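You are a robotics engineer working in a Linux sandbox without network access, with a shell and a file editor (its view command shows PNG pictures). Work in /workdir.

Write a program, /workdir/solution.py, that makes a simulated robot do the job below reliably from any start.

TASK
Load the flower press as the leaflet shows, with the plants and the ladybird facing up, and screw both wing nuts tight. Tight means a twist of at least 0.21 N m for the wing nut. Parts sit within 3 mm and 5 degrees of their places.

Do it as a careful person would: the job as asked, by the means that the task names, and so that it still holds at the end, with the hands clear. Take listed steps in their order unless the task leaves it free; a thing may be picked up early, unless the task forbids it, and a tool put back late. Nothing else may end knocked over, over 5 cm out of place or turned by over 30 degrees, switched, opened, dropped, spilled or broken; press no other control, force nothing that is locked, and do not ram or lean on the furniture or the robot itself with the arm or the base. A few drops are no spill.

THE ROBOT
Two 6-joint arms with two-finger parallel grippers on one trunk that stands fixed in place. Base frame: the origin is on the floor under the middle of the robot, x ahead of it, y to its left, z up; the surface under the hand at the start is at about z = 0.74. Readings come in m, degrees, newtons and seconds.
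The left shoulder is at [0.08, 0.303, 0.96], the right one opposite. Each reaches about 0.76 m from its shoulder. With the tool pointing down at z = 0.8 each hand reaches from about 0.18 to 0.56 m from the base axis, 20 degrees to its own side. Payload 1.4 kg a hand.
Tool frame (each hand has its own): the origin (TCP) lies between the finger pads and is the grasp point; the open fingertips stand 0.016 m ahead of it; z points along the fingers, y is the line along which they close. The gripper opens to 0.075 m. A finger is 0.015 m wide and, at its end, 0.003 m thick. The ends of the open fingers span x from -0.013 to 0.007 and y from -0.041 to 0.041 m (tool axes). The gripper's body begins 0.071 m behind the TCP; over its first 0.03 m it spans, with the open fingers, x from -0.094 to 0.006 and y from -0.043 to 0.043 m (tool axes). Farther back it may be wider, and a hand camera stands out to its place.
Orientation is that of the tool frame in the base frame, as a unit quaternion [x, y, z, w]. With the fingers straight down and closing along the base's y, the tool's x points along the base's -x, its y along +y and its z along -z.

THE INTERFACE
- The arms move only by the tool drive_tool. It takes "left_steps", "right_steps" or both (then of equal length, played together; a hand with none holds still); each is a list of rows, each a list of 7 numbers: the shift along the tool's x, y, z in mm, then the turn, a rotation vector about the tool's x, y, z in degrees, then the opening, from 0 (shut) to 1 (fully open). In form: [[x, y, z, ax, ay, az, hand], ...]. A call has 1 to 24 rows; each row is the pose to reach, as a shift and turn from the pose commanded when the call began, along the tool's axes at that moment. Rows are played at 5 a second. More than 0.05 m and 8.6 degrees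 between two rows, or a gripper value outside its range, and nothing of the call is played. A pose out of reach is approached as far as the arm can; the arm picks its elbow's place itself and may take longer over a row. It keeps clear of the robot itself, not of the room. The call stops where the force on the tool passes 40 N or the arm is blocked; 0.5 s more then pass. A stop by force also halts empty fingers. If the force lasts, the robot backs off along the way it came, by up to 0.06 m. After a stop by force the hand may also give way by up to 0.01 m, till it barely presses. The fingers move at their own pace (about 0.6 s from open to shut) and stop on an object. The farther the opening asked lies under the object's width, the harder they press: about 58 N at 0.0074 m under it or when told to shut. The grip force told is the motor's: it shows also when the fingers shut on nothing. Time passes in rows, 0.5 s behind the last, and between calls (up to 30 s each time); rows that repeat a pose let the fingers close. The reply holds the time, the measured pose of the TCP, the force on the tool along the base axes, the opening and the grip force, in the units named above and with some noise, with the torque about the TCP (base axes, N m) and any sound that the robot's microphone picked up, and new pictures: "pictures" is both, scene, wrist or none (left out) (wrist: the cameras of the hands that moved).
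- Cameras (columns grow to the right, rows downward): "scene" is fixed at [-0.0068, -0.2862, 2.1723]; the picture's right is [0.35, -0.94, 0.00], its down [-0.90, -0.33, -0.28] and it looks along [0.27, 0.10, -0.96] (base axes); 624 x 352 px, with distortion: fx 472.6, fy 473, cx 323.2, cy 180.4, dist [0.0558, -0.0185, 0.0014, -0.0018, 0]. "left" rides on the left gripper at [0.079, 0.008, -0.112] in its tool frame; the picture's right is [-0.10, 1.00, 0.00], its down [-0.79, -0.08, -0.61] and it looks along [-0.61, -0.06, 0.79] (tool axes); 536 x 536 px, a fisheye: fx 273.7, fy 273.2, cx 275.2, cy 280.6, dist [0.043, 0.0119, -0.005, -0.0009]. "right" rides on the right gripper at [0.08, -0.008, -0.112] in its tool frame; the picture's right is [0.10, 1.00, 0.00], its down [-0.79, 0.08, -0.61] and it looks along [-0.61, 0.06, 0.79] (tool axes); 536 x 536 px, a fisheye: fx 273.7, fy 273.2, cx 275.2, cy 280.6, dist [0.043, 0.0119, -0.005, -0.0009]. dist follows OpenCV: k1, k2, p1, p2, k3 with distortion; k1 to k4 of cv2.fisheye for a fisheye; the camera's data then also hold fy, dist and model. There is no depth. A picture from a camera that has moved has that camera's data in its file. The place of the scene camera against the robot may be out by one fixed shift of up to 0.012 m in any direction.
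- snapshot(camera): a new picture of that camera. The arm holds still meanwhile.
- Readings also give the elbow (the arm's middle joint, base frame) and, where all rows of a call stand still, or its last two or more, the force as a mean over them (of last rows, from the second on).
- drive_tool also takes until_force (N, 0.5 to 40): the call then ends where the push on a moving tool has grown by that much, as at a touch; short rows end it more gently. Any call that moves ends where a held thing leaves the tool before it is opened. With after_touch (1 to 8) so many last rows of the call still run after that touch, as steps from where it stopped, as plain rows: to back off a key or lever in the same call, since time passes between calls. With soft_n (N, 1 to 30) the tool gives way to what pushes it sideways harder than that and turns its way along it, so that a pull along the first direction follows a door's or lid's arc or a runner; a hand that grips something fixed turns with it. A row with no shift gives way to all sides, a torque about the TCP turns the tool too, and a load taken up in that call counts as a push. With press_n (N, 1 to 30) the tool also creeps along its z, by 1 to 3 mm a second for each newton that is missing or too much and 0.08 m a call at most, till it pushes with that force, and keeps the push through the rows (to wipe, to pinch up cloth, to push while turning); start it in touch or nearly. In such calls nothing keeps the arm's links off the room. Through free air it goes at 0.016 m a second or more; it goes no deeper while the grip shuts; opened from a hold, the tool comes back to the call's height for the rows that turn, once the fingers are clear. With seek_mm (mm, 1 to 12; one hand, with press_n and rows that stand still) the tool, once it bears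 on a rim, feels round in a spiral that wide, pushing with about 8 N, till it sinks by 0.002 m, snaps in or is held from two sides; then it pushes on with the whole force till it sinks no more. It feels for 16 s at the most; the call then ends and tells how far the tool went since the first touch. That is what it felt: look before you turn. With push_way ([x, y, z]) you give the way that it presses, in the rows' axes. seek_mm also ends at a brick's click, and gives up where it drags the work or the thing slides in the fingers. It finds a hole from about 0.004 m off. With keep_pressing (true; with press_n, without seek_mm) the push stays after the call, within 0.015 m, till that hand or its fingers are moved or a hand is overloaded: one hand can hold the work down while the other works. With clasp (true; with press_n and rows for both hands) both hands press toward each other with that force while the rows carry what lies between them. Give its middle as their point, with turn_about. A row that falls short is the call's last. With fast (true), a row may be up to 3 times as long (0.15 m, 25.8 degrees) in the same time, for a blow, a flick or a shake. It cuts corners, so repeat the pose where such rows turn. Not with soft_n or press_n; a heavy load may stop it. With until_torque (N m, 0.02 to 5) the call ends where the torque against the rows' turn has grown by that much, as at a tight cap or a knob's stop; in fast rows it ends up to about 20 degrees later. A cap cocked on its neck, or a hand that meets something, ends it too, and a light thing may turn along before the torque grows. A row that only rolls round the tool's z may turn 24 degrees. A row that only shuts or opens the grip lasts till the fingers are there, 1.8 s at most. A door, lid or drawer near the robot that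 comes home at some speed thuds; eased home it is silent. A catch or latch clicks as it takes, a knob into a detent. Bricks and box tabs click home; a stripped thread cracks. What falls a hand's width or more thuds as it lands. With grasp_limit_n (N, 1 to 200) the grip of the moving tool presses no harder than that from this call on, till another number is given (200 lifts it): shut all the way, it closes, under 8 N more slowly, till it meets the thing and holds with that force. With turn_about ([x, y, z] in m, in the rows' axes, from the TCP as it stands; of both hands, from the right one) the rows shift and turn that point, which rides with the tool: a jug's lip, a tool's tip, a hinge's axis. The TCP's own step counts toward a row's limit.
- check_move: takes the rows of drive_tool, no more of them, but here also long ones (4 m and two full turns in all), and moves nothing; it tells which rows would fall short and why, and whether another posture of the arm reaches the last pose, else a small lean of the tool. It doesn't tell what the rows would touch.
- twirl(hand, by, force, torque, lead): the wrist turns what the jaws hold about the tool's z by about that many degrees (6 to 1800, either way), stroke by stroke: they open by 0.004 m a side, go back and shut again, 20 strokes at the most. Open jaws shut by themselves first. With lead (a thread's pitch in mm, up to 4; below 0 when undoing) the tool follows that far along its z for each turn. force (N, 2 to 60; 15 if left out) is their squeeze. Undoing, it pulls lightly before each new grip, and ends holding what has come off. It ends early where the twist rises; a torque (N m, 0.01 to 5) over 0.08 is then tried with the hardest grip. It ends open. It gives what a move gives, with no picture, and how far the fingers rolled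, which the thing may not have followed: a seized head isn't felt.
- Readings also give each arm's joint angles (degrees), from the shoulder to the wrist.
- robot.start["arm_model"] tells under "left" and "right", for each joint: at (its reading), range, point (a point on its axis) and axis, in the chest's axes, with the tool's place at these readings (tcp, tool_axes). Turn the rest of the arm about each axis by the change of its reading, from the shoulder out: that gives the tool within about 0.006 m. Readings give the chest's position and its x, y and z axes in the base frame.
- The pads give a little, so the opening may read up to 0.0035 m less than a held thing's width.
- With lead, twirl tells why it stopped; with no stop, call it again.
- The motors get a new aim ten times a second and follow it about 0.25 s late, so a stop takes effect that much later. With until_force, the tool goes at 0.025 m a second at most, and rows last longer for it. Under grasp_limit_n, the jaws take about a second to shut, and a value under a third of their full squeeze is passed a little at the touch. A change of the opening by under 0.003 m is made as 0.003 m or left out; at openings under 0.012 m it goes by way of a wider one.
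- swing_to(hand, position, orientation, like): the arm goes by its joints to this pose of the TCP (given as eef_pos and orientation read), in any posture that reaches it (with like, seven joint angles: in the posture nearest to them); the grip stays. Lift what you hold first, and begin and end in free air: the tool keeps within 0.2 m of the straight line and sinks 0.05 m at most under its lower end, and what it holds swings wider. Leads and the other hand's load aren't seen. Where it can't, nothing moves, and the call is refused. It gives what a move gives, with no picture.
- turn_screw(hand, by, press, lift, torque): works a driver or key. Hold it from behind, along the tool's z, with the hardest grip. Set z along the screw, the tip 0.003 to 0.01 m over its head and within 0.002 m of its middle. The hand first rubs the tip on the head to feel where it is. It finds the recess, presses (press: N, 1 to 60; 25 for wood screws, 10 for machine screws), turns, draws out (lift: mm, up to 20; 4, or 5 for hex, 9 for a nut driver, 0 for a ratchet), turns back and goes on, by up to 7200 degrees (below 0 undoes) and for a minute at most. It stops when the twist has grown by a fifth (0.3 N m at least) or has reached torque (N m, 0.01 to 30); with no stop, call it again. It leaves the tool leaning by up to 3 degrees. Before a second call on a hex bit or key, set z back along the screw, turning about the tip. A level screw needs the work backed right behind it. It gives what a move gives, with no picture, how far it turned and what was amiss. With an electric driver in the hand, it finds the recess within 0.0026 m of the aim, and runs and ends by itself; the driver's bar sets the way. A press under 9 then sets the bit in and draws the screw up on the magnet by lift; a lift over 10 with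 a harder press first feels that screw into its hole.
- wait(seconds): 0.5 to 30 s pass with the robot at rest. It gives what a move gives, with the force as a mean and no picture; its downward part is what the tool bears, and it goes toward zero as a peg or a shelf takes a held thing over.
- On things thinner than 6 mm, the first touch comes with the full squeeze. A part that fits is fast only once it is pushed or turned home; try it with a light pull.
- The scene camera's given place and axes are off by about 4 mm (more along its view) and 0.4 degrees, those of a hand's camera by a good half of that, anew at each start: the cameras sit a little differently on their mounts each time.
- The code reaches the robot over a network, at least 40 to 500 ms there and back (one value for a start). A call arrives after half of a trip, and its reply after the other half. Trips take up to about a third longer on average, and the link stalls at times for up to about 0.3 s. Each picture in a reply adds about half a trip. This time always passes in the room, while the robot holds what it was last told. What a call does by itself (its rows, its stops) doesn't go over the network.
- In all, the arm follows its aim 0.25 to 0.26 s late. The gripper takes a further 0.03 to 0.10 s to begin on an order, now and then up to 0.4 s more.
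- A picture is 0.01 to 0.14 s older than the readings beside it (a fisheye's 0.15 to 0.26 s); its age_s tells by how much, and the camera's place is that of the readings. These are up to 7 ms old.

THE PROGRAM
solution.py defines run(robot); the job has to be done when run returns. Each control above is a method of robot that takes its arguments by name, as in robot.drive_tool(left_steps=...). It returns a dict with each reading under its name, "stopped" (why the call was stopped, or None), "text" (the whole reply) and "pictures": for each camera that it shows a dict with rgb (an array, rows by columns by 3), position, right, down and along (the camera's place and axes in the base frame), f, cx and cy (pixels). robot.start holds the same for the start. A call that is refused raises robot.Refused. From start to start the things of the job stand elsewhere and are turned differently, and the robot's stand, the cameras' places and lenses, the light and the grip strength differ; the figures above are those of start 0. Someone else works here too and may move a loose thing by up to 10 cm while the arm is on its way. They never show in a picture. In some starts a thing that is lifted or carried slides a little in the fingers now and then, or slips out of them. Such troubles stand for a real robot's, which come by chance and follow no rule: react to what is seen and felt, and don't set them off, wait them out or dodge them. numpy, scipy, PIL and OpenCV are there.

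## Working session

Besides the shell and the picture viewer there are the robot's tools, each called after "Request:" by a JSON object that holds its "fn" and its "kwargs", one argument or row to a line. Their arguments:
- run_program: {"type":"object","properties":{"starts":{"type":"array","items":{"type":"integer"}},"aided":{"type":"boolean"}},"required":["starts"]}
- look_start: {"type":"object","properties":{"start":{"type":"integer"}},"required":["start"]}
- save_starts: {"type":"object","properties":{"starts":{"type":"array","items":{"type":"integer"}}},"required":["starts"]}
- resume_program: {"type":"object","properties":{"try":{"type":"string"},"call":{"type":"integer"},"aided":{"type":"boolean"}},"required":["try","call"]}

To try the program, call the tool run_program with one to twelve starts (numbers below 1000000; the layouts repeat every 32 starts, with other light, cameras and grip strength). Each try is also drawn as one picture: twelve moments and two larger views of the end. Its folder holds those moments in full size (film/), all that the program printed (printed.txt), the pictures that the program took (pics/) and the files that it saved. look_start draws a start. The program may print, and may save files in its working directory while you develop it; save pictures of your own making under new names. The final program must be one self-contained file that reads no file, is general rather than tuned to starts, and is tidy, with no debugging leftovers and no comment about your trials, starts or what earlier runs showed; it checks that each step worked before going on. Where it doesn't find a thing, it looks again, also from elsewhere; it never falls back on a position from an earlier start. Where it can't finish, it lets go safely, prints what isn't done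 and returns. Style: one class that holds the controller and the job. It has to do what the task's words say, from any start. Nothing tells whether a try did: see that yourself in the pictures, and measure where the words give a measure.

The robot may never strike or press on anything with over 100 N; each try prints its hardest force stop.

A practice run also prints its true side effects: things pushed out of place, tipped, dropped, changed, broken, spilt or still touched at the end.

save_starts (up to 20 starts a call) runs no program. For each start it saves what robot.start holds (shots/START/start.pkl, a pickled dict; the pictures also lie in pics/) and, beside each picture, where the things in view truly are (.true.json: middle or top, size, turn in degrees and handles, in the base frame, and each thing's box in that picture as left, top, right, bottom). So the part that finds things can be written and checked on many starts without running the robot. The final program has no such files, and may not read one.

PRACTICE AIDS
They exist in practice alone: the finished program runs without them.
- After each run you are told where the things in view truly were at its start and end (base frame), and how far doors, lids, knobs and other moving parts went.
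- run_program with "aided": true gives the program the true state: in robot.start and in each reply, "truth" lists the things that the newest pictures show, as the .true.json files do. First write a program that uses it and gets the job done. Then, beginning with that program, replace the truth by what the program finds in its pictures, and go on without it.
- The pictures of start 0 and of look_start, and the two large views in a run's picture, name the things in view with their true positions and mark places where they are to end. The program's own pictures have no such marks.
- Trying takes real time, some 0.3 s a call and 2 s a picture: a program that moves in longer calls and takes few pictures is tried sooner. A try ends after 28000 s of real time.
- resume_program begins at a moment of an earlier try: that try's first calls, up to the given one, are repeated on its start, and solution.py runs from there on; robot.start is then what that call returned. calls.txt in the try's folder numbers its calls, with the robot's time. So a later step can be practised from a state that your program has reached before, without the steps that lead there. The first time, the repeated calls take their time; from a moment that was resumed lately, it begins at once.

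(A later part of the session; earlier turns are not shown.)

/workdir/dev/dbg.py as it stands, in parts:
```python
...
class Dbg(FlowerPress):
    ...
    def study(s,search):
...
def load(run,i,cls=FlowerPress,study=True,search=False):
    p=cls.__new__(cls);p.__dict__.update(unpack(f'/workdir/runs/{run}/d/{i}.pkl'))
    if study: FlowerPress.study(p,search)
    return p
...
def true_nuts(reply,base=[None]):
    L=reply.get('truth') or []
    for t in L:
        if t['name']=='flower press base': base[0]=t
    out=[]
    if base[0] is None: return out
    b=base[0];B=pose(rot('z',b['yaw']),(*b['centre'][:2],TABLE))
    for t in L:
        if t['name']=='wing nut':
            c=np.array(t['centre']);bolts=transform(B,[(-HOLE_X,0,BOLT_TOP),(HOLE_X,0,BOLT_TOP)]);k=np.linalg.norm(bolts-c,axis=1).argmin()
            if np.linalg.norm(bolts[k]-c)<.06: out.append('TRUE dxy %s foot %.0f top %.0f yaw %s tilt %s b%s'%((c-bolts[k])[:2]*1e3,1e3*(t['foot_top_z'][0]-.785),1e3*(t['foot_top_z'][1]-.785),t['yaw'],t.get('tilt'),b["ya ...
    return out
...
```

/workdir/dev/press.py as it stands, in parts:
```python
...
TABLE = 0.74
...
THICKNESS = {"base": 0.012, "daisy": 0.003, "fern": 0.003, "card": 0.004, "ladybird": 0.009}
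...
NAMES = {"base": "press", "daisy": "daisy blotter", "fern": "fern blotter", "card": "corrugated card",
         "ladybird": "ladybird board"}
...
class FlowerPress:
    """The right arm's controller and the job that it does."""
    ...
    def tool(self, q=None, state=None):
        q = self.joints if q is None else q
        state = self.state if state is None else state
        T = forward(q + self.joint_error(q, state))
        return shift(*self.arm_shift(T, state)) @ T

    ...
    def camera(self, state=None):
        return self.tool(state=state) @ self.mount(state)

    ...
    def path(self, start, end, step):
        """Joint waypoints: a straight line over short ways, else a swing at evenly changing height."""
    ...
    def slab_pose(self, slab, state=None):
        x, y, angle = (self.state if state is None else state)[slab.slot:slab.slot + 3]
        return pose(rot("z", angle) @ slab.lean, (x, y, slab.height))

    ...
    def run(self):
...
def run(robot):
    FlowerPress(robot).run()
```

View /workdir/view/a.jpg

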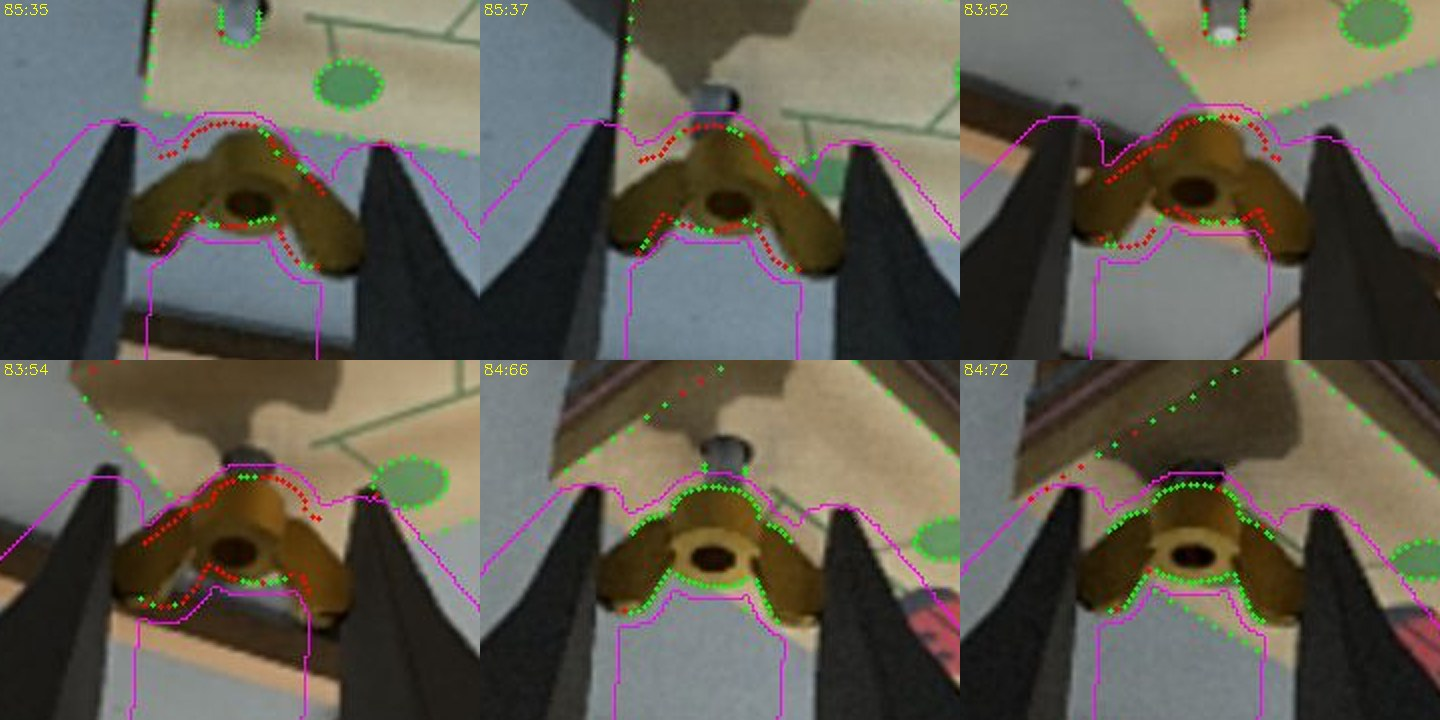

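```bash
cd /workdir && grep -n "read_facing" runs/037_start81/log.txt | head -2; awk '/> read_facing/{r=1} r' runs/037_start81/log.txt | sed 's/TRUE dxy/T/; s/^PIC //' | cut -c1-150 | head -120
```

```text
71:> read_facing 173
74:< read_facing 177 None
> read_facing 173
40 c 175 t439 base:T(1.00,2) nut:T(0.93,82) B 462 -183 -169
41 c 177 t444 base:T(1.00,2) nut:T(0.99,85) B 462 -183 -169
< read_facing 177 None
> fasten 177 -1
42 c 179 t450 base:T(0.98,4) nut:T(0.90,84) B 461 -183 -169
> pick_nut 179 (464.7 -268.6 746.7 | h130.1 tilt 88.1 roll 1.1)  True
43 c 181 t455 base:T(1.00,1) nut:T(0.89,89) B 461 -183 -169
   low lean -10 miss 1.1 -0.5 -0.5 
< pick_nut 192 True
44 c 194 t484 base:T(0.99,14) nut:T(1.00,81) B 462 -183 -169
   low lean -10 miss 2.4 -0.3 0.7 hand -4.0 9.6 s-98
45 c 201 t497 base:T(0.99,9) nut:T(0.89,85) B 461 -183 -169
< put_nut_down 201 None
> pick_nut 201 (420.7 -289.1 746.7 | h-171.1 tilt 89.4 roll -18.5)  True
46 c 204 t510 base:T(0.89,4) nut:T(0.97,88) B 462 -183 -169
   low lean -30 miss 2.0 0.2 0.5 
47 c 214 t534 base:T(0.98,4) nut:T(0.97,85) B 462 -183 -169
< pick_nut 214 False
> pick_nut 214 (414.4 -295.4 750.3 | h-154.8 tilt 119.7 roll 2.3)  True
48 c 216 t540 base:T(0.98,7) nut:T(0.73,83) nut:T(0.95,83) B 462 -183 -169
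   low lean 10 miss 1.5 -0.5 -0.2 
< pick_nut 224 True
49 c 227 t568 base:T(0.98,10) nut:F(0.21,74) B 461 -183 -169
   low lean 40 miss 1.6 0.8 1.2 hand -2.6 14.0 s127
50 c 234 t582 base:T(0.97,2) nut:T(0.98,81) nut:T(0.95,86) B 461 -183 -169
< put_nut_down 234 None
> pick_nut 234 (361.9 -114.8 749.8 | h-6.9 tilt 118.7 roll 0.5)  True
51 c 236 t587 base:T(0.98,5) nut:T(0.92,83) nut:T(0.99,85) B 461 -183 -169
   low lean 10 miss 1.6 2.0 -0.0 
< pick_nut 242 True
52 c 244 t606 base:T(0.98,5) nut:T(0.93,93) B 461 -183 -169
   low lean 39 miss 1.7 0.7 -0.4 hand -2.4 13.7 s125
53 c 250 t619 base:T(0.97,3) nut:T(0.98,82) nut:T(0.97,90) B 461 -183 -169
< put_nut_down 250 None
> pick_nut 250 (360.3 -111.5 746.7 | h23.8 tilt 89.9 roll -18.2)  True
54 c 252 t626 base:T(0.95,2) nut:T(0.92,82) nut:T(0.92,80) B 461 -183 -169
   low lean -25 miss 1.8 0.5 1.1 
  call 258 t 638.1 tool (370.0 -126.1 759.0 | h113.52 rx-0.40 ry-24.79) w 0.0205 F [-0.9, -0.9, 0.5] 0.01 stopped in row 2 (right hand): the held thin
> resume_command 261
< resume_command 262 None
55 c 264 t652 base:T(0.99,5) nut:T(0.99,85) nut:T(1.00,82) B 461 -183 -169
< pick_nut 264 False
> pick_nut 264 (357.3 -106.6 749.8 | h-13.9 tilt 118.1 roll -0.1)  True
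56 c 266 t658 base:T(0.93,1) nut:T(0.89,84) B 461 -183 -169
   low lean -40 miss 0.5 1.0 1.7 
< pick_nut 272 True
57 c 275 t681 base:T(0.98,4) nut:T(0.93,92) B 461 -183 -169
   low lean 45 miss -0.2 -0.6 9.0 hand 3.2 14.1 s79
58 c 287 t703 base:T(0.98,3) nut:T(0.95,86) nut:T(0.80,84) B 461 -183 -169
< put_nut_down 287 None
> pick_nut 287 (356.3 -119.9 740.1 | h69.9 tilt 0.5 roll -0.3) 
59 c 290 t715 base:T(0.95,0) nut:T(0.99,84) nut:T(1.00,83) B 461 -183 -169
   low lean -15 miss 1.3 1.2 0.1 
< pick_nut 296 True
> start_nut 296 nut -1
60 c 299 t738 base:T(0.98,2) nut:T(0.87,64) nut:F(0.31,77) B 461 -183 -169 T [-3.51 -1.14] foot 22 top 41 yaw 21.0 tilt 0 base [0.461, -0.184] 12.0
   GAUGE 61 hand -4.6 7.9 s-16 -> hand -4.6 7.9 s-16
62 c 305 t754 base:T(0.98,2) nut:F(0.24,76) B 461 -183 -169 T [-3.51 -0.14] foot 5 top 23 yaw 22.0 tilt 0 base [0.461, -0.184] 12.0
< seat_nut 305 False
63 c 307 t758 base:T(0.99,1) nut:T(0.90,64) nut:F(0.27,73) B 460 -183 -169 T [-0.51 -0.14] foot 16 top 34 yaw 22.0 tilt 0 base [0.461, -0.184] 12.0
   GAUGE 64 hand -4.6 7.9 s-16 -> hand -4.6 7.9 s-16
65 c 313 t774 base:T(0.99,1) nut:F(0.24,76) B 461 -183 -169 T [-3.51 -0.14] foot 5 top 23 yaw 22.0 tilt 0 base [0.461, -0.184] 12.0
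< seat_nut 313 False
66 c 315 t778 base:T(0.98,1) nut:T(0.88,65) nut:F(0.27,74) B 460 -183 -169 T [-2.51 -0.14] foot 15 top 33 yaw 22.0 tilt 0 base [0.461, -0.184] 12.0
   GAUGE 67 hand -4.7 7.9 s-16 -> hand -4.7 7.9 s-16
68 c 321 t793 base:T(0.96,7) nut:F(0.24,74) B 461 -183 -169 T [-2.51 -0.14] foot 8 top 26 yaw 22.0 tilt 0 base [0.461, -0.184] 12.0
< seat_nut 321 False
69 c 323 t797 base:T(0.98,1) nut:T(0.88,65) nut:F(0.24,74) B 460 -184 -169 T [-5.51 -1.14] foot 12 top 31 yaw 22.0 tilt 1 base [0.461, -0.184] 12.0
   GAUGE 70 hand -4.7 7.9 s-16 -> hand -4.7 7.9 s-16
71 c 329 t812 base:T(0.96,4) nut:F(0.31,74) B 460 -184 -169 T [-1.51 -0.14] foot 8 top 26 yaw 22.0 tilt 1 base [0.461, -0.184] 12.0
< seat_nut 329 False
72 c 331 t816 base:T(0.98,1) nut:T(0.94,63) nut:F(0.22,75) B 459 -184 -169 T [-3.51 -1.14] foot 18 top 36 yaw 21.0 tilt 0 base [0.461, -0.184] 12.0
   GAUGE 73 hand -4.7 7.9 s-16 -> hand -4.7 7.9 s-16
74 c 337 t832 base:T(0.97,10) nut:F(0.28,73) B 460 -184 -169 T [-4.51 -1.14] foot 8 top 26 yaw 21.0 tilt 1 base [0.461, -0.184] 12.0
< seat_nut 337 False
75 c 339 t835 base:T(0.98,1) nut:T(0.89,65) nut:F(0.29,75) B 460 -185 -169 T [-3.51 -1.14] foot 20 top 38 yaw 21.0 tilt 0 base [0.461, -0.184] 12.0
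   GAUGE 76 hand -4.7 7.8 s-16 -> hand -4.7 7.8 s-16
77 c 345 t851 base:T(0.97,3) nut:F(0.24,76) B 460 -184 -169 T [-2.51 -1.14] foot 6 top 25 yaw 22.0 tilt 1 base [0.461, -0.184] 12.0
< seat_nut 345 False
78 c 347 t855 base:T(0.99,1) nut:T(0.87,63) nut:F(0.28,74) B 459 -184 -169 T [-5.51 -2.14] foot 15 top 34 yaw 21.0 tilt 1 base [0.461, -0.184] 12.0
   GAUGE 79 hand -4.7 7.8 s-16 -> hand -4.7 7.8 s-16
80 c 353 t870 base:T(0.97,3) nut:F(0.29,75) B 460 -184 -169 T [-5.51 -2.14] foot 4 top 22 yaw 21.0 tilt 0 base [0.461, -0.184] 12.0
< seat_nut 353 False
81 c 355 t874 base:T(0.98,0) nut:T(0.93,62) nut:F(0.22,76) B 460 -184 -169 T [-2.51 -1.14] foot 14 top 32 yaw 21.0 tilt 0 base [0.461, -0.184] 12.0
   GAUGE 82 hand -4.7 7.8 s-16 -> hand -4.7 7.8 s-16
83 c 361 t890 base:T(0.98,4) nut:F(0.27,76) B 460 -184 -169 T [-5.51 -2.14] foot 5 top 23 yaw 21.0 tilt 0 base [0.461, -0.184] 12.0
< seat_nut 361 False
< start_nut 361 False
> put_away 361
84 c 363 t896 base:T(1.00,4) nut:F(0.19,76) B 461 -182 -168
   low lean -6 miss 0.6 -0.3 1.1 hand -4.7 7.8 s-16
85 c 370 t910 base:T(1.00,14) nut:T(0.93,81) B 461 -183 -169
< put_nut_down 370 None
< put_away 370 None
86 c 373 t918 base:T(0.99,2) nut:T(0.95,77) B 461 -183 -169
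> pick_nut 373 (419.3 -280.0 740.1 | h9.9 tilt 0.6 roll 0.4) 
87 c 375 t926 base:T(0.96,6) nut:T(0.91,87) nut:T(0.98,85) B 461 -183 -169
   low lean -15 miss 0.5 0.4 0.1 
< pick_nut 379 True
> start_nut 379 nut -1
88 c 382 t947 base:T(0.99,4) nut:T(0.83,64) nut:T(0.88,86) B 461 -183 -169 n-b 1.9 -0.8 25.5 tilt 2 T [ 0.49 -1.14] foot 25 top 43 yaw -159.0 tilt 1 b
   GAUGE 89 hand -6.2 7.3 s-14 -> hand -6.7 7.8 s-15
90 c 388 t963 base:T(0.97,3) nut:T(1.00,85) B 461 -183 -169 n-b 0.3 2.1 6.9 tilt 1 T [-0.51  0.86] foot 7 top 26 yaw -161.0 tilt 2 base [0.461, -0.184
   NB 91 cam 1.4 side 1.8 z -2.0 hand -6.8 7.9 s-16 Fz 3 T [ 0.49 -0.14] foot -2 top 16 yaw -161.0 tilt 0 base [0.46, -0.185] 12.0
92 c 396 t978 base:T(0.97,10) nut:T(0.98,85) B 461 -183 -169 n-b -0.2 0.3 -2.5 tilt 0 T [-0.51 -0.14] foot -2 top 16 yaw -161.0 tilt 0 base [0.459, -0
   NB 93 cam 0.9 side 1.5 z -2.5 hand -6.7 8.0 s-16 Fz 3 T [-0.75  0.02] foot -2 top 16 yaw -161.0 tilt 0 base [0.459, -0.184] 11.0
94 c 407 t998 base:T(0.98,12) nut:T(0.98,85) B 461 -183 -169 n-b -0.4 -0.1 -2.4 tilt 0 T [-0.75  0.02] foot -2 top 16 yaw -161.0 tilt 0 base [0.458, -
   NB 95 cam 1.0 side 1.7 z -2.4 hand -6.7 8.1 s-17 Fz 5 T [ 0.25  1.02] foot -2 top 16 yaw -161.0 tilt 0 base [0.455, -0.184] 11.0
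96 c 418 t1018 base:T(0.98,1) nut:T(1.00,84) B 455 -182 -169 n-b 1.7 -0.5 -2.2 tilt 1 T [-0.75  1.02] foot -2 top 16 yaw -161.0 tilt 0 base [0.455, -0
   NB 97 cam 0.9 side 1.5 z -2.6 hand -6.7 8.1 s-17 Fz 3 T [ 0.49 -0.14] foot -2 top 16 yaw -161.0 tilt 0 base [0.45, -0.183] 12.0
98 c 429 t1038 base:T(0.96,1) nut:T(1.00,84) B 450 -181 -169 n-b 1.6 -0.4 -2.4 tilt 1 T [ 0.49 -0.14] foot -2 top 16 yaw -161.0 tilt 0 base [0.449, -0
   NB 99 cam 1.1 side 1.7 z -2.4 hand -6.8 7.9 s-17 Fz 3 T [ 0.49 -1.14] foot -2 top 16 yaw -161.0 tilt 0 base [0.445, -0.182] 12.0
< seat_nut 438 False
100 c 440 t1058 base:F(0.48,-1) nut:T(0.95,84) B 450 -181 -169 n-b -2.7 -0.6 11.2 tilt 1 T [-0.26 -0.30] foot 11 top 30 yaw -159.0 tilt 0 base [0.447,
101 c 443 t1067 base:F(0.08,-1) nut:T(0.93,88) B 450 -181 -169 n-b -43.4 -6.9 12.2 tilt 17 T [ 8.74  1.90] foot 9 top 31 yaw 106.0 tilt 17 base [0.441
102 c 445 t1071 base:F(0.14,-1) nut:T(1.00,85) B 450 -181 -169 n-b -55.3 -7.0 55.9 tilt 17
103 c 447 t1078 base:F(0.16,-1) nut:T(0.83,76) nut:T(0.91,86) B 450 -181 -169 n-b -68.4 -9.7 91.6 tilt 18
104 c 450 t1087 base:F(0.19,-1) nut:T(0.98,79) nut:T(1.00,86) B 450 -181 -169 n-b -63.7 -15.1 91.1 tilt 17
105 c 452 t1093 base:F(0.09,-1) nut:T(0.94,80) nut:T(1.00,84) B 450 -181 -169 n-b -61.9 -11.8 95.1 tilt 17
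```

```bash
cd /workdir && awk '/> read_facing/{r=1} r' runs/037_start86/log.txt | sed 's/TRUE dxy/T/; s/^PIC //; s/base:[TNF]\(([^)]*)\)\? //; s/ B 4.*//' | grep -v put_nut_down | cut -c1-110 | head -100; tail -8 runs/037_start86/log.txt | head -5
```

```text
> read_facing 206
40 c 208 t515
41 c 210 t520 nut:T(0.87,80)
< read_facing 210 None
> fasten 210 -1
42 c 212 t525
> pick_nut 212 (499.6 -360.4 746.7 | h10.8 tilt 90.1 roll -2.3)  True
43 c 214 t531 nut:T(0.93,82)
   low lean 30 miss 1.2 0.1 0.3 
< pick_nut 226 True
44 c 229 t566 nut:F(0.44,65)
   low lean -48 miss 2.8 1.0 2.2 hand -6.9 12.1 s-60
45 c 237 t582 nut:T(0.91,66)
> pick_nut 237 (424.5 -64.7 740.1 | h34.9 tilt 0.6 roll -0.4) 
46 c 240 t596
< pick_nut 240 False
47 c 243 t604
48 c 245 t610 nut:T(0.68,69)
49 c 248 t619
50 c 250 t626
51 c 252 t631 nut:T(0.73,68)
52 c 254 t636
53 c 256 t642 nut:T(0.64,68)
> pick_nut 256 (408.6 -60.3 746.6 | h121.6 tilt 89.3 roll 8.6)  True
54 c 258 t648
< pick_nut 258 False
55 c 260 t653
56 c 262 t659 nut:T(0.67,70)
57 c 265 t668
58 c 267 t674
59 c 269 t679 nut:T(0.69,66)
60 c 271 t685
61 c 273 t690
62 c 275 t696 nut:T(0.71,71)
63 c 277 t701 nut:T(0.70,65)
> pick_nut 277 (410.1 -60.9 746.7 | h126.0 tilt 90.7 roll 12.6)  True
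64 c 279 t708
< pick_nut 279 False
65 c 281 t713
66 c 283 t718 nut:T(0.65,69)
67 c 286 t727
68 c 288 t734
69 c 290 t738 nut:T(0.62,72)
70 c 292 t744
71 c 294 t750 nut:T(0.65,70)
> pick_nut 294 (408.0 -59.6 746.7 | h119.3 tilt 89.8 roll 6.7)  True
72 c 296 t756
< pick_nut 296 False
73 c 298 t761
74 c 300 t767 nut:T(0.64,69)
75 c 303 t776
76 c 305 t782
77 c 307 t787 nut:T(0.70,69)
78 c 309 t792
79 c 311 t798 nut:T(0.69,65)
> pick_nut 311 (409.3 -60.1 746.7 | h125.5 tilt 90.6 roll 11.2)  True
80 c 313 t804
< pick_nut 313 False
81 c 315 t809
82 c 317 t815 nut:T(0.66,69)
83 c 320 t824
84 c 322 t830
85 c 324 t835 nut:T(0.73,69)
86 c 326 t841
87 c 328 t846 nut:T(0.66,67)
> pick_nut 328 (408.3 -59.7 746.6 | h119.9 tilt 89.6 roll 7.5)  True
88 c 330 t853
< pick_nut 330 False
89 c 332 t858
90 c 334 t864 nut:T(0.66,69)
91 c 337 t873
92 c 339 t879
93 c 341 t884 nut:T(0.72,72)
94 c 343 t890
95 c 345 t895 nut:T(0.67,67)
> pick_nut 345 (407.9 -59.7 746.7 | h120.7 tilt 89.3 roll 6.5)  False
96 c 347 t902
< pick_nut 347 False
97 c 349 t906
98 c 351 t912 nut:T(0.71,69)
99 c 354 t921
100 c 356 t927
101 c 358 t932 nut:T(0.75,68)
102 c 360 t938
103 c 362 t943 nut:T(0.60,67)
> pick_nut 362 (408.5 -59.7 746.6 | h120.3 tilt 89.7 roll 8.7)  True
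104 c 364 t950
< pick_nut 364 False
105 c 366 t955
106 c 368 t961 nut:T(0.64,68)
107 c 371 t970
108 c 373 t976
109 c 375 t981 nut:T(0.67,70)
110 c 377 t987
111 c 379 t992 nut:T(0.63,67)
> pick_nut 379 (408.4 -60.5 746.6 | h123.9 tilt 89.5 roll 10.0)  True
112 c 381 t999
< pick_nut 381 False
113 c 383 t1004
114 c 385 t1010 nut:T(0.73,71)
PIC 280 c 737 t2019 base:N B 403 -404 -103
< pick_nut 737 False
> put_away 737
< put_away 739 None
    nut (408.5 -60.0 746.6 | h121.4 tilt 90.1 roll 9.2) True 1
```

```bash
cd /workdir && tail -32 runs/037_start82/log.txt | cut -c1-190
```

```text
< thread_sheet 144 True
PIC 23 c 147 t299 base:T(0.99,2) lady:T(0.88,16) B 569 -295 -3
< sits_on_press 147 True
< load_sheet 147 None
> load_sheet 147 card
PIC 24 c 149 t304 base:N card:T(0.99,4) lady:T(0.98,3) B 569 -295 -3
< pick_sheet 154 True
PIC 25 c 156 t319 base:T(1.00,1) lady:T(0.99,1) card:T(0.88,-1) B 569 -295 -3
PIC 26 c 158 t324 base:N lady:T(0.89,9) card:T(0.96,-1) B 569 -295 -3
PIC 27 c 175 t353 base:T(1.00,1) lady:T(1.00,7) card:T(0.90,-1) B 569 -295 -3
PIC 28 c 177 t358 base:N lady:T(0.88,9) card:T(0.96,-1) B 569 -295 -3
PIC 29 c 194 t387 base:T(1.00,1) lady:T(1.00,5) card:T(0.89,-1) B 569 -295 -3
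PIC 30 c 196 t392 base:N lady:T(0.87,8) card:T(0.97,-1) B 569 -295 -3
PIC 31 c 205 t410 base:T(1.00,1) lady:T(1.00,7) card:T(0.87,-1) B 569 -295 -3
PIC 32 c 207 t415 base:N lady:T(0.87,9) card:T(0.90,-1) B 569 -295 -3
PIC 33 c 220 t439 base:T(1.00,1) lady:T(1.00,5) card:T(0.88,-1) B 569 -295 -3
PIC 34 c 222 t444 base:N lady:T(0.88,11) card:T(0.97,-1) B 569 -295 -3
PIC 35 c 233 t465 base:T(1.00,1) lady:T(1.00,5) card:T(0.90,-1) B 569 -295 -3
PIC 36 c 235 t470 base:N lady:T(0.87,8) card:T(0.96,-1) B 569 -295 -3
PIC 37 c 246 t491 base:T(1.00,1) lady:T(0.99,3) card:T(0.89,-1) B 569 -295 -3
PIC 38 c 248 t496 base:N lady:T(0.88,13) card:T(0.97,-1) B 569 -295 -3
PIC 39 c 265 t525 base:T(1.00,6) lady:T(0.80,15) card:T(0.90,-1) B 569 -295 -3
PIC 40 c 267 t530 base:N lady:T(0.87,12) card:T(0.95,-1) B 569 -295 -3
< thread_sheet 283 False
> put_away 283
< put_away 285 None
    nut (366.1 -271.8 747.3 | h9.5 tilt 94.5 roll -3.5) True 0
    nut (371.0 -408.6 746.7 | h-97.4 tilt 90.6 roll -9.3) True 0
    base (569.5 -294.8 740.0 | h-2.71 rx0.00 ry-0.00)
    ladybird (623.6 -158.1 752.0 | h-112.12 rx0.00 ry-0.00)
   off [ 0.02 -0.35  1.37 -2.41  0.96 -1.54] sag [ 0.00  0.05  0.21 -0.10  1.36  0.00] play [-0.04 -0.05 -0.01  0.01 -0.10 -0.05] 
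   mount [ 0.18 -0.03  0.06 -1.37  3.30  2.43] +- [ 0.12  0.19  0.23  0.71  0.82  0.87] shift [-4.93  1.01  4.73] yield 10.9 lag [-0.18 -1.51 -0.92 -0.30 -0.54 -0.55] [ 0.08  1.26  0.45  0.5
```

```bash
cd /workdir && head -12 runs/037_start86/log.txt | cut -c1-170; python dev/cs.py "037s86:4,44,45 037s82:25,26,40" 3 0,0,536,400 0.9; grep -c PIC runs/037_start82/log.txt; for s in 77 78 79 80 81 82 83 84 85 86; do echo $s $(awk '/< pick_sheet/{a=$3} /< thread_sheet/{printf "%d ",$3-a}' runs/037_start$s/log.txt) $(tail -1 runs/037_start$s/log.txt | cut -c1-48); done
```

```text
> survey 0
PIC 1 c 2 t4 base:T(0.98,1) card:T(0.93,5) card:T(0.98,1) dais:T(0.91,2) nut:T(0.98,62) B 408 -405 -103
PIC 2 c 4 t10 base:T(0.95,2) card:T(0.96,2) fern:T(0.97,0) nut:T(0.92,78) B 410 -405 -102
PIC 3 c 6 t16 base:T(0.95,4) card:T(0.96,1) card:T(1.00,0) dais:T(0.96,1) fern:T(1.00,0) lady:T(0.98,0) nut:T(0.96,66) nut:T(0.93,73) B 410 -405 -102
PIC 4 c 8 t22 base:N card:T(0.92,10) dais:T(0.92,2) lady:T(0.95,1) nut:T(0.93,71) B 410 -405 -103
PIC 5 c 10 t30 base:N card:T(0.97,10) fern:T(0.93,1) B 407 -405 -103
< survey 10 None
> load_sheet 10 daisy
PIC 6 c 13 t40 base:N card:T(0.99,6) dais:T(0.96,6) lady:T(0.99,17) B 409 -406 -103
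< pick_sheet 18 True
PIC 7 c 20 t58 base:T(1.00,4) fern:T(0.96,2) dais:T(0.99,-1) B 409 -406 -103
PIC 8 c 22 t64 base:N card:T(0.96,7) fern:T(0.97,1) dais:T(1.00,-1) B 409 -406 -103
40
77 10 14 13 13 11 mount [ 0.01 -0.04 -0.01 -0.67 1.02 4.74] +
78 28 59 29 19 11 mount [-0.19 -0.06 0.03 0.17 -0.11 -8.04] +
79 14 10 28 14 11 mount [-0.31 0.02 -0.24 2.35 -0.15 0.23] +
80 13 26 11 14 12 mount [ 0.04 -0.11 -0.09 0.11 -1.07 -0.35] +
81 24 15 14 8 11 mount [-0.20 -0.11 0.00 -0.78 1.30 0.62] +
82 17 24 38 129 mount [ 0.18 -0.03 0.06 -1.37 3.30 2.43] +
83 12 18 37 44 13 mount [-0.03 -0.06 -0.05 0.13 -0.37 1.25] +
84 17 17 15 17 10 mount [ 0.07 -0.05 -0.11 0.58 -0.79 -5.16] +
85 16 12 13 18 16 mount [-0.21 -0.17 -0.00 -1.11 -0.89 -0.80] +
86 17 10 16 14 12 mount [-0.64 0.14 0.03 0.56 0.70 1.13] +
```

View /workdir/view/a.jpg

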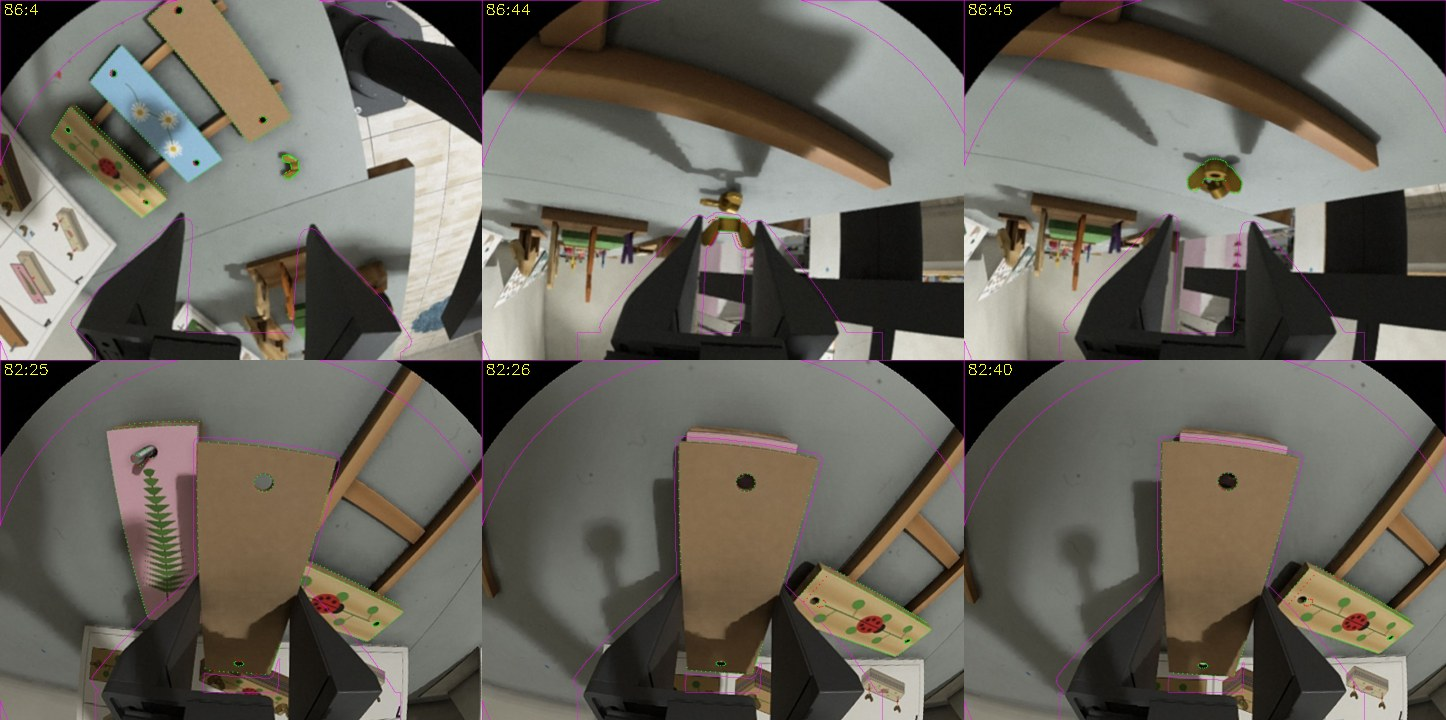

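```bash
cd /workdir && cat > dev/t20.py <<'E'
import sys,glob,time;sys.path.insert(0,'/workdir/dev')
from dbg import *
from multiprocessing import Pool
def one(run):
    out=[]
    ids=sorted(int(f.split('/')[-1][:-4]) for f in glob.glob(f'/workdir/runs/{run}/d/*.pkl'))
    for i in ids:
        p=load(run,i,study=False)
        if len(p.stack)==5: break
        if p.held is None: continue
        tr=p.reply['truth'];b=[t for t in tr if t['name']=='flower press base'];W=p.camera()@p.held.in_camera
        s=[t for t in tr if t['name']==NAMES[p.held.kind] and np.linalg.norm(np.array(t['centre'])-W[:3,3])<.015]
        if b: B0=b[0]
        pre=p.state.copy()
        FlowerPress.study(p,False)
        if not s: continue
        B=p.slab_pose(p.base);W=p.camera()@p.held.in_camera
        a=p.tool()[:3,0]*[1,1,0];a/=np.linalg.norm(a);R=np.array([a,np.cross([0,0,1],a),[0,0,1]])
        true=np.array(s[0]['centre'])-[*B0['centre'][:2],TABLE+THICKNESS[p.held.kind]/2]
        e=R@((W-B)[:3,3]-true)*1e3
        e0=R@((p.camera(pre)@p.held.in_camera-p.slab_pose(p.base,pre))[:3,3]-true)*1e3
        d=R@(p.camera()[:3,:3]@(p.held.in_camera-p.base.fit.pose)[:3,3]-true)*1e3 if p.base.seen else None
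        out.append((run[-2:],i,p.held.kind,np.linalg.norm(true[:2])<.02,e0,e,d))
    return out
if __name__=='__main__':
    R=sum(Pool(2).map(one,['037_start%d'%s for s in range(77,87)]),[])
    np.set_printoptions(precision=1)
    for a,b in zip(R,R[1:]):
        if not a[3] and b[3]: print(a[0],a[1],a[2][:4],'direct',a[6],'filt',a[5],'| over pre',b[4],'post',b[5])
    for nm,k,ov in (('direct',6,0),('filt',5,0),('pre',4,1),('post',5,1)):
        A=np.array([r[k] for r in R if r[3]==ov and r[k] is not None and r[0]!='82']);print(nm,A.mean(0),A.std(0))
E
python dev/t20.py
```

```text
77 15 dais direct [ 0.2  0.1 -1.0] filt [ 0.3  0.2 -1.0] | over pre [ 1.5 -0.1 -1.4] post [ 1.5 -0.1 -1.4]
77 19 card direct [-0.5 -0.8 -1.5] filt [-0.4 -0.4 -1.5] | over pre [-0.1 -0.0 -1.3] post [-0.1 -0.0 -1.3]
77 23 fern direct [-0.1 -0.7 -0.8] filt [-0.4 -0.5 -1.3] | over pre [ 1.2 -1.1 -0.6] post [ 1.2 -1.1 -0.6]
77 27 card direct [ 0.2  0.9 -1.2] filt [ 0.1  1.0 -0.8] | over pre [ 1.4  1.4 -0.9] post [ 1.4  1.4 -0.9]
77 31 lady direct [-0.6  1.2 -1.2] filt [-0.5  0.8 -0.7] | over pre [ 1.4  0.7 -0.4] post [ 1.4  0.7 -0.4]
78 17 dais direct [ 1.0 -0.2  0.0] filt [ 1.1 -0.2  0.0] | over pre [ 0.6  0.2  0.7] post [ 0.5 -0.5  0.7]
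78 19 dais direct [-1.8  0.5 -0.0] filt [-1.9  0.1 -0.4] | over pre [-0.8 -0.5 -0.3] post [-0.5 -0.1  0.1]
78 23 card direct [-1.3 -0.1  0.2] filt [-1.6 -0.0 -0.0] | over pre [-0.3 -2.2 -0.4] post [-0.3 -2.2 -0.4]
78 25 card direct [-1.6 -0.3 -0.4] filt [-1.9 -0.4 -0.6] | over pre [-0.8 -1.8 -0.8] post [-0.8 -1.8 -0.8]
78 27 card direct [ 0.9 -1.6 -0.4] filt [ 0.7 -1.3 -0.7] | over pre [ 0.1 -0.5 -1.6] post [ 0.1 -0.5 -1.6]
78 29 card direct [-1.0 -0.9 -0.4] filt [-1.3 -0.8 -0.3] | over pre [-0.8 -1.8 -0.5] post [-0.8 -1.8 -0.5]
78 33 fern direct [-2.5 -0.4 -0.4] filt [-2.2 -0.2 -0.3] | over pre [-1.5 -0.6 -0.3] post [-1.5 -0.6 -0.3]
78 35 fern direct [-1.9 -0.5 -0.5] filt [-2.0 -0.4 -0.8] | over pre [-0.9 -0.3 -0.5] post [-0.9 -0.3 -0.5]
78 39 card direct [ 1.4  0.9 -0.3] filt [ 1.3  0.6 -0.2] | over pre [-0.1  1.8 -0.8] post [-0.1  1.8 -0.8]
78 45 lady direct [ 0.2 -0.2 -0.1] filt [ 0.3 -0.2  0.2] | over pre [-1.0 -0.6 -0.6] post [-1.0 -0.6 -0.6]
79 7 dais direct [-1.4 -0.0 -1.1] filt [-1.3 -0.5  0.2] | over pre [-0.3  0.2 -1.0] post [-0.1 -0.3 -0.4]
79 11 card direct [-0.5 -0.0 -0.3] filt [-0.2  0.5 -0.1] | over pre [ 0.1 -1.5 -0.9] post [-0.2 -0.6 -0.4]
79 15 fern direct [ 0.7  0.2 -0.5] filt [ 0.8 -0.1  0.5] | over pre [ 0.5 -0.4 -0.5] post [ 0.2 -0.3 -0.4]
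79 17 fern direct [ 0.3 -0.2  0.3] filt [ 0.3 -0.7 -0.1] | over pre [ 0.6 -0.3 -0.7] post [ 0.1 -0.4 -0.5]
79 21 card direct [-0.6 -0.0 -0.7] filt [-0.6 -0.1 -0.9] | over pre [-0.1  0.6 -0.2] post [-0.2  0.1 -0.0]
79 27 lady direct [-0.2  0.5  0.2] filt [-0.3  0.4  0.0] | over pre [ 0.9 -0.0 -0.2] post [ 0.9 -0.0 -0.2]
80 15 dais direct [-0.6  1.1 -2.3] filt [-0.6  0.4 -0.8] | over pre [-1.2  1.2 -1.8] post [-1.0  0.5 -1.1]
80 19 card direct [-0.4 -0.7 -0.7] filt [-0.5 -0.5 -1.4] | over pre [-0.1 -1.5 -1.3] post [-0.1 -0.7 -0.8]
80 21 card direct [-0.0 -0.2  0.2] filt [-0.1 -0.3 -0.6] | over pre [ 0.3 -0.9 -1.0] post [ 0.1 -0.4 -0.5]
80 25 fern direct [-1.4 -0.9 -0.2] filt [-1.1 -0.6 -0.6] | over pre [-1.1 -0.7 -0.4] post [-1.2 -0.5 -0.4]
80 29 card direct [-0.7  0.0 -1.6] filt [-0.3  0.0 -1.3] | over pre [-0.2 -0.1 -0.7] post [-0.3 -0.7 -0.1]
80 33 lady direct [-1.2  1.0 -0.8] filt [-0.9  0.4 -0.7] | over pre [-0.7  1.4 -1.2] post [-0.7  1.4 -1.2]
81 15 dais direct [ 0.6  0.3 -0.4] filt [ 0.4  0.3  0.0] | over pre [ 0.7  0.7  0.1] post [ 0.9  0.4  0.2]
81 17 dais direct [ 0.2 -0.2 -1.5] filt [ 0.1  0.2 -0.5] | over pre [-0.8 -0.6  0.1] post [-0.7  0.1 -0.1]
81 21 card direct [-0.7 -0.3 -0.7] filt [-0.8 -0.0 -0.4] | over pre [-1.6 -1.4 -0.1] post [-1.4 -0.8 -0.1]
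81 25 fern direct [ 1.0 -1.1 -0.9] filt [ 0.4 -1.2 -0.6] | over pre [ 0.0 -2.0 -0.9] post [-0.4 -1.5 -0.6]
81 29 card direct [-1.7  0.3 -1.9] filt [-1.5  0.1 -1.4] | over pre [ 0.0  0.1 -1.3] post [ 0.0  0.1 -1.3]
81 37 lady direct [-0.5  0.2  1.3] filt [-1.2  0.2  0.7] | over pre [-0.7  0.4 -0.2] post [-0.7  0.4 -0.2]
82 7 dais direct [-0.5 -0.7  0.0] filt [-0.5 -0.5 -0.4] | over pre [ 0.5 -0.1 -1.2] post [-0.1 -0.0  0.3]
82 11 card direct [ 0.7  1.0  0.2] filt [ 0.4  1.2  0.8] | over pre [ 0.6  0.9  0.4] post [ 0.3  0.5  1.1]
82 13 card direct [-0.5  0.5  0.5] filt [-0.5 -0.4  1.5] | over pre [ 0.1  0.7  0.9] post [-0.0  1.0  0.7]
82 19 fern direct [-1.2  1.9  1.3] filt [-0.9  1.7  1.6] | over pre [-0.8 -0.3  1.0] post [-1.2 -0.4  0.8]
82 21 fern direct [-2.1 -0.1  1.9] filt [-2.0 -1.0  2.7] | over pre [-1.3  1.1  1.3] post [-1.2  0.8  0.9]
82 25 card direct [-0.0  2.3  0.4] filt [ 0.4  1.8  0.2] | over pre [ 0.2  2.0 -0.7] post [ 0.1  1.9 -0.4]
82 27 card direct [-0.6  2.3  0.1] filt [-0.6  1.4  0.9] | over pre [ 0.9  1.8  0.4] post [ 1.2  2.6  0.0]
82 29 card direct [ 0.1  2.0 -0.3] filt [ 0.3  1.2  0.3] | over pre [ 0.9  2.1 -0.4] post [ 1.1  2.4 -0.5]
82 31 card direct [ 0.2  1.8 -0.2] filt [ 0.3  0.9  0.9] | over pre [ 1.1  2.0  0.3] post [ 1.3  2.6  0.1]
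82 33 card direct [-0.4  2.0  0.6] filt [-0.1  1.4  1.0] | over pre [ 1.1  3.8  0.8] post [ 2.0  3.6 -0.2]
82 35 card direct [ 0.4  1.3  0.6] filt [ 0.2  0.7  0.9] | over pre [ 1.9  3.2 -0.6] post [ 1.8  3.1 -0.2]
82 37 card direct [-0.2  1.8  0.4] filt [ 0.2  1.5  0.7] | over pre [ 1.3  1.3 -0.8] post [ 1.0  2.8 -0.7]
82 39 card direct [ 0.8  2.2  1.0] filt [ 1.4  2.2  0.3] | over pre [ 1.8  0.6 -0.2] post [ 1.4  1.8  0.1]
83 7 dais direct [-0.1 -0.2 -1.4] filt [ 0.0 -0.4 -0.8] | over pre [ 0.9  0.3 -0.6] post [-0.1 -0.2  0.1]
83 11 card direct [-1.0 -0.7 -0.9] filt [-1.5 -0.7 -1.3] | over pre [ 3.0 -0.9 -2.0] post [ 1.7 -1.0 -0.6]
83 15 fern direct [ 0.4  0.7 -0.5] filt [ 0.3  0.5 -0.6] | over pre [-3.2  0.2  0.0] post [-2.0  0.5 -0.5]
83 17 fern direct [ 0.7  0.5 -0.2] filt [ 0.5  0.3 -0.4] | over pre [-3.3  0.0  0.2] post [-2.1  0.3 -0.1]
83 21 card direct [-0.6  0.6 -0.2] filt [-0.2  0.5 -0.3] | over pre [ 1.3  1.5  0.1] post [ 1.3  1.5  0.1]
83 23 card direct [ 0.8  0.8 -1.0] filt [ 0.9  0.4 -0.4] | over pre [ 0.6  0.8 -0.4] post [ 0.6  0.8 -0.4]
83 25 card direct [ 0.3  1.0 -1.1] filt [ 0.6  0.6 -1.2] | over pre [ 1.3  1.4 -1.1] post [ 1.3  1.4 -1.1]
83 31 lady direct [ 0.7  0.3  0.7] filt [ 0.5  0.5  0.7] | over pre [ 1.5  0.8  0.0] post [ 1.5  0.8  0.0]
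84 8 dais direct [-0.7  1.4 -2.2] filt [-0.8  0.6 -0.6] | over pre [-0.6  0.7 -0.8] post [-0.6  0.2 -0.4]
84 12 card direct [ 0.3  0.1 -1.4] filt [ 0.3 -0.1 -1.2] | over pre [ 0.4  0.3 -0.3] post [-0.1  0.3  0.0]
84 18 fern direct [-0.1  0.0 -0.9] filt [-0.1  0.1 -0.3] | over pre [-0.8 -0.6  0.1] post [-1.1 -0.3  0.1]
84 22 card direct [-1.6  0.9  0.5] filt [-1.6  0.3 -0.1] | over pre [-0.6  0.7 -1.5] post [-0.5  0.1 -1.0]
84 28 lady direct [-2.9  1.0 -1.0] filt [-2.6 -0.1 -0.4] | over pre [-1.5  0.4 -0.1] post [-1.5  0.4 -0.1]
85 7 dais direct [ 0.3  0.7 -1.1] filt [ 0.4  0.5 -0.4] | over pre [ 0.1  1.7 -0.2] post [ 0.3  0.4  0.1]
85 11 card direct [ 0.0  0.3 -0.6] filt [-0.2  0.3 -0.3] | over pre [-0.3 -1.2 -0.5] post [-0.5 -0.8 -0.2]
85 17 fern direct [-0.6 -0.7 -1.7] filt [-0.8 -0.6 -1.0] | over pre [ 1.0 -1.1 -0.6] post [ 0.6 -0.5 -0.4]
85 21 card direct [-0.0 -0.3  0.1] filt [-0.2 -0.0 -0.6] | over pre [-0.7  1.5 -0.8] post [-0.6  0.3 -0.5]
85 25 lady direct [ 1.2 -0.3  1.5] filt [ 0.0  0.0  0.7] | over pre [-1.0 -0.4  1.3] post [-1.0 -0.4  1.3]
86 7 dais direct [-1.0 -1.0  0.5] filt [-1.0 -0.6 -0.0] | over pre [-2.4 -0.9  0.8] post [-0.8 -0.3 -0.1]
86 11 card direct [-1.3  0.0 -1.1] filt [-1.2 -0.2 -0.8] | over pre [-1.3 -1.1 -0.7] post [-0.5 -1.0 -0.9]
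86 27 fern direct [ 1.1  0.3 -1.1] filt [ 1.2 -0.4 -1.1] | over pre [ 0.9  0.3 -1.1] post [ 0.9  0.3 -1.1]
86 31 card direct [ 1.7 -1.7 -0.6] filt [ 1.9 -1.3 -0.4] | over pre [-0.2 -0.7 -0.5] post [-0.2 -0.7 -0.5]
86 37 lady direct [-2.2 -5.9 -2.4] filt [-2.0 -5.7 -1.8] | over pre [-1.0 -1.3 -0.2] post [-1.0 -1.3 -0.2]
direct [-0.3 -0.1 -0.6] [ 1.0  1.0  0.8]
filt [-0.4 -0.2 -0.5] [ 1.0  0.9  0.5]
pre [-0.2 -0.1 -0.5] [ 1.2  1.0  0.6]
post [-0.2 -0.1 -0.4] [ 0.9  0.8  0.5]
```

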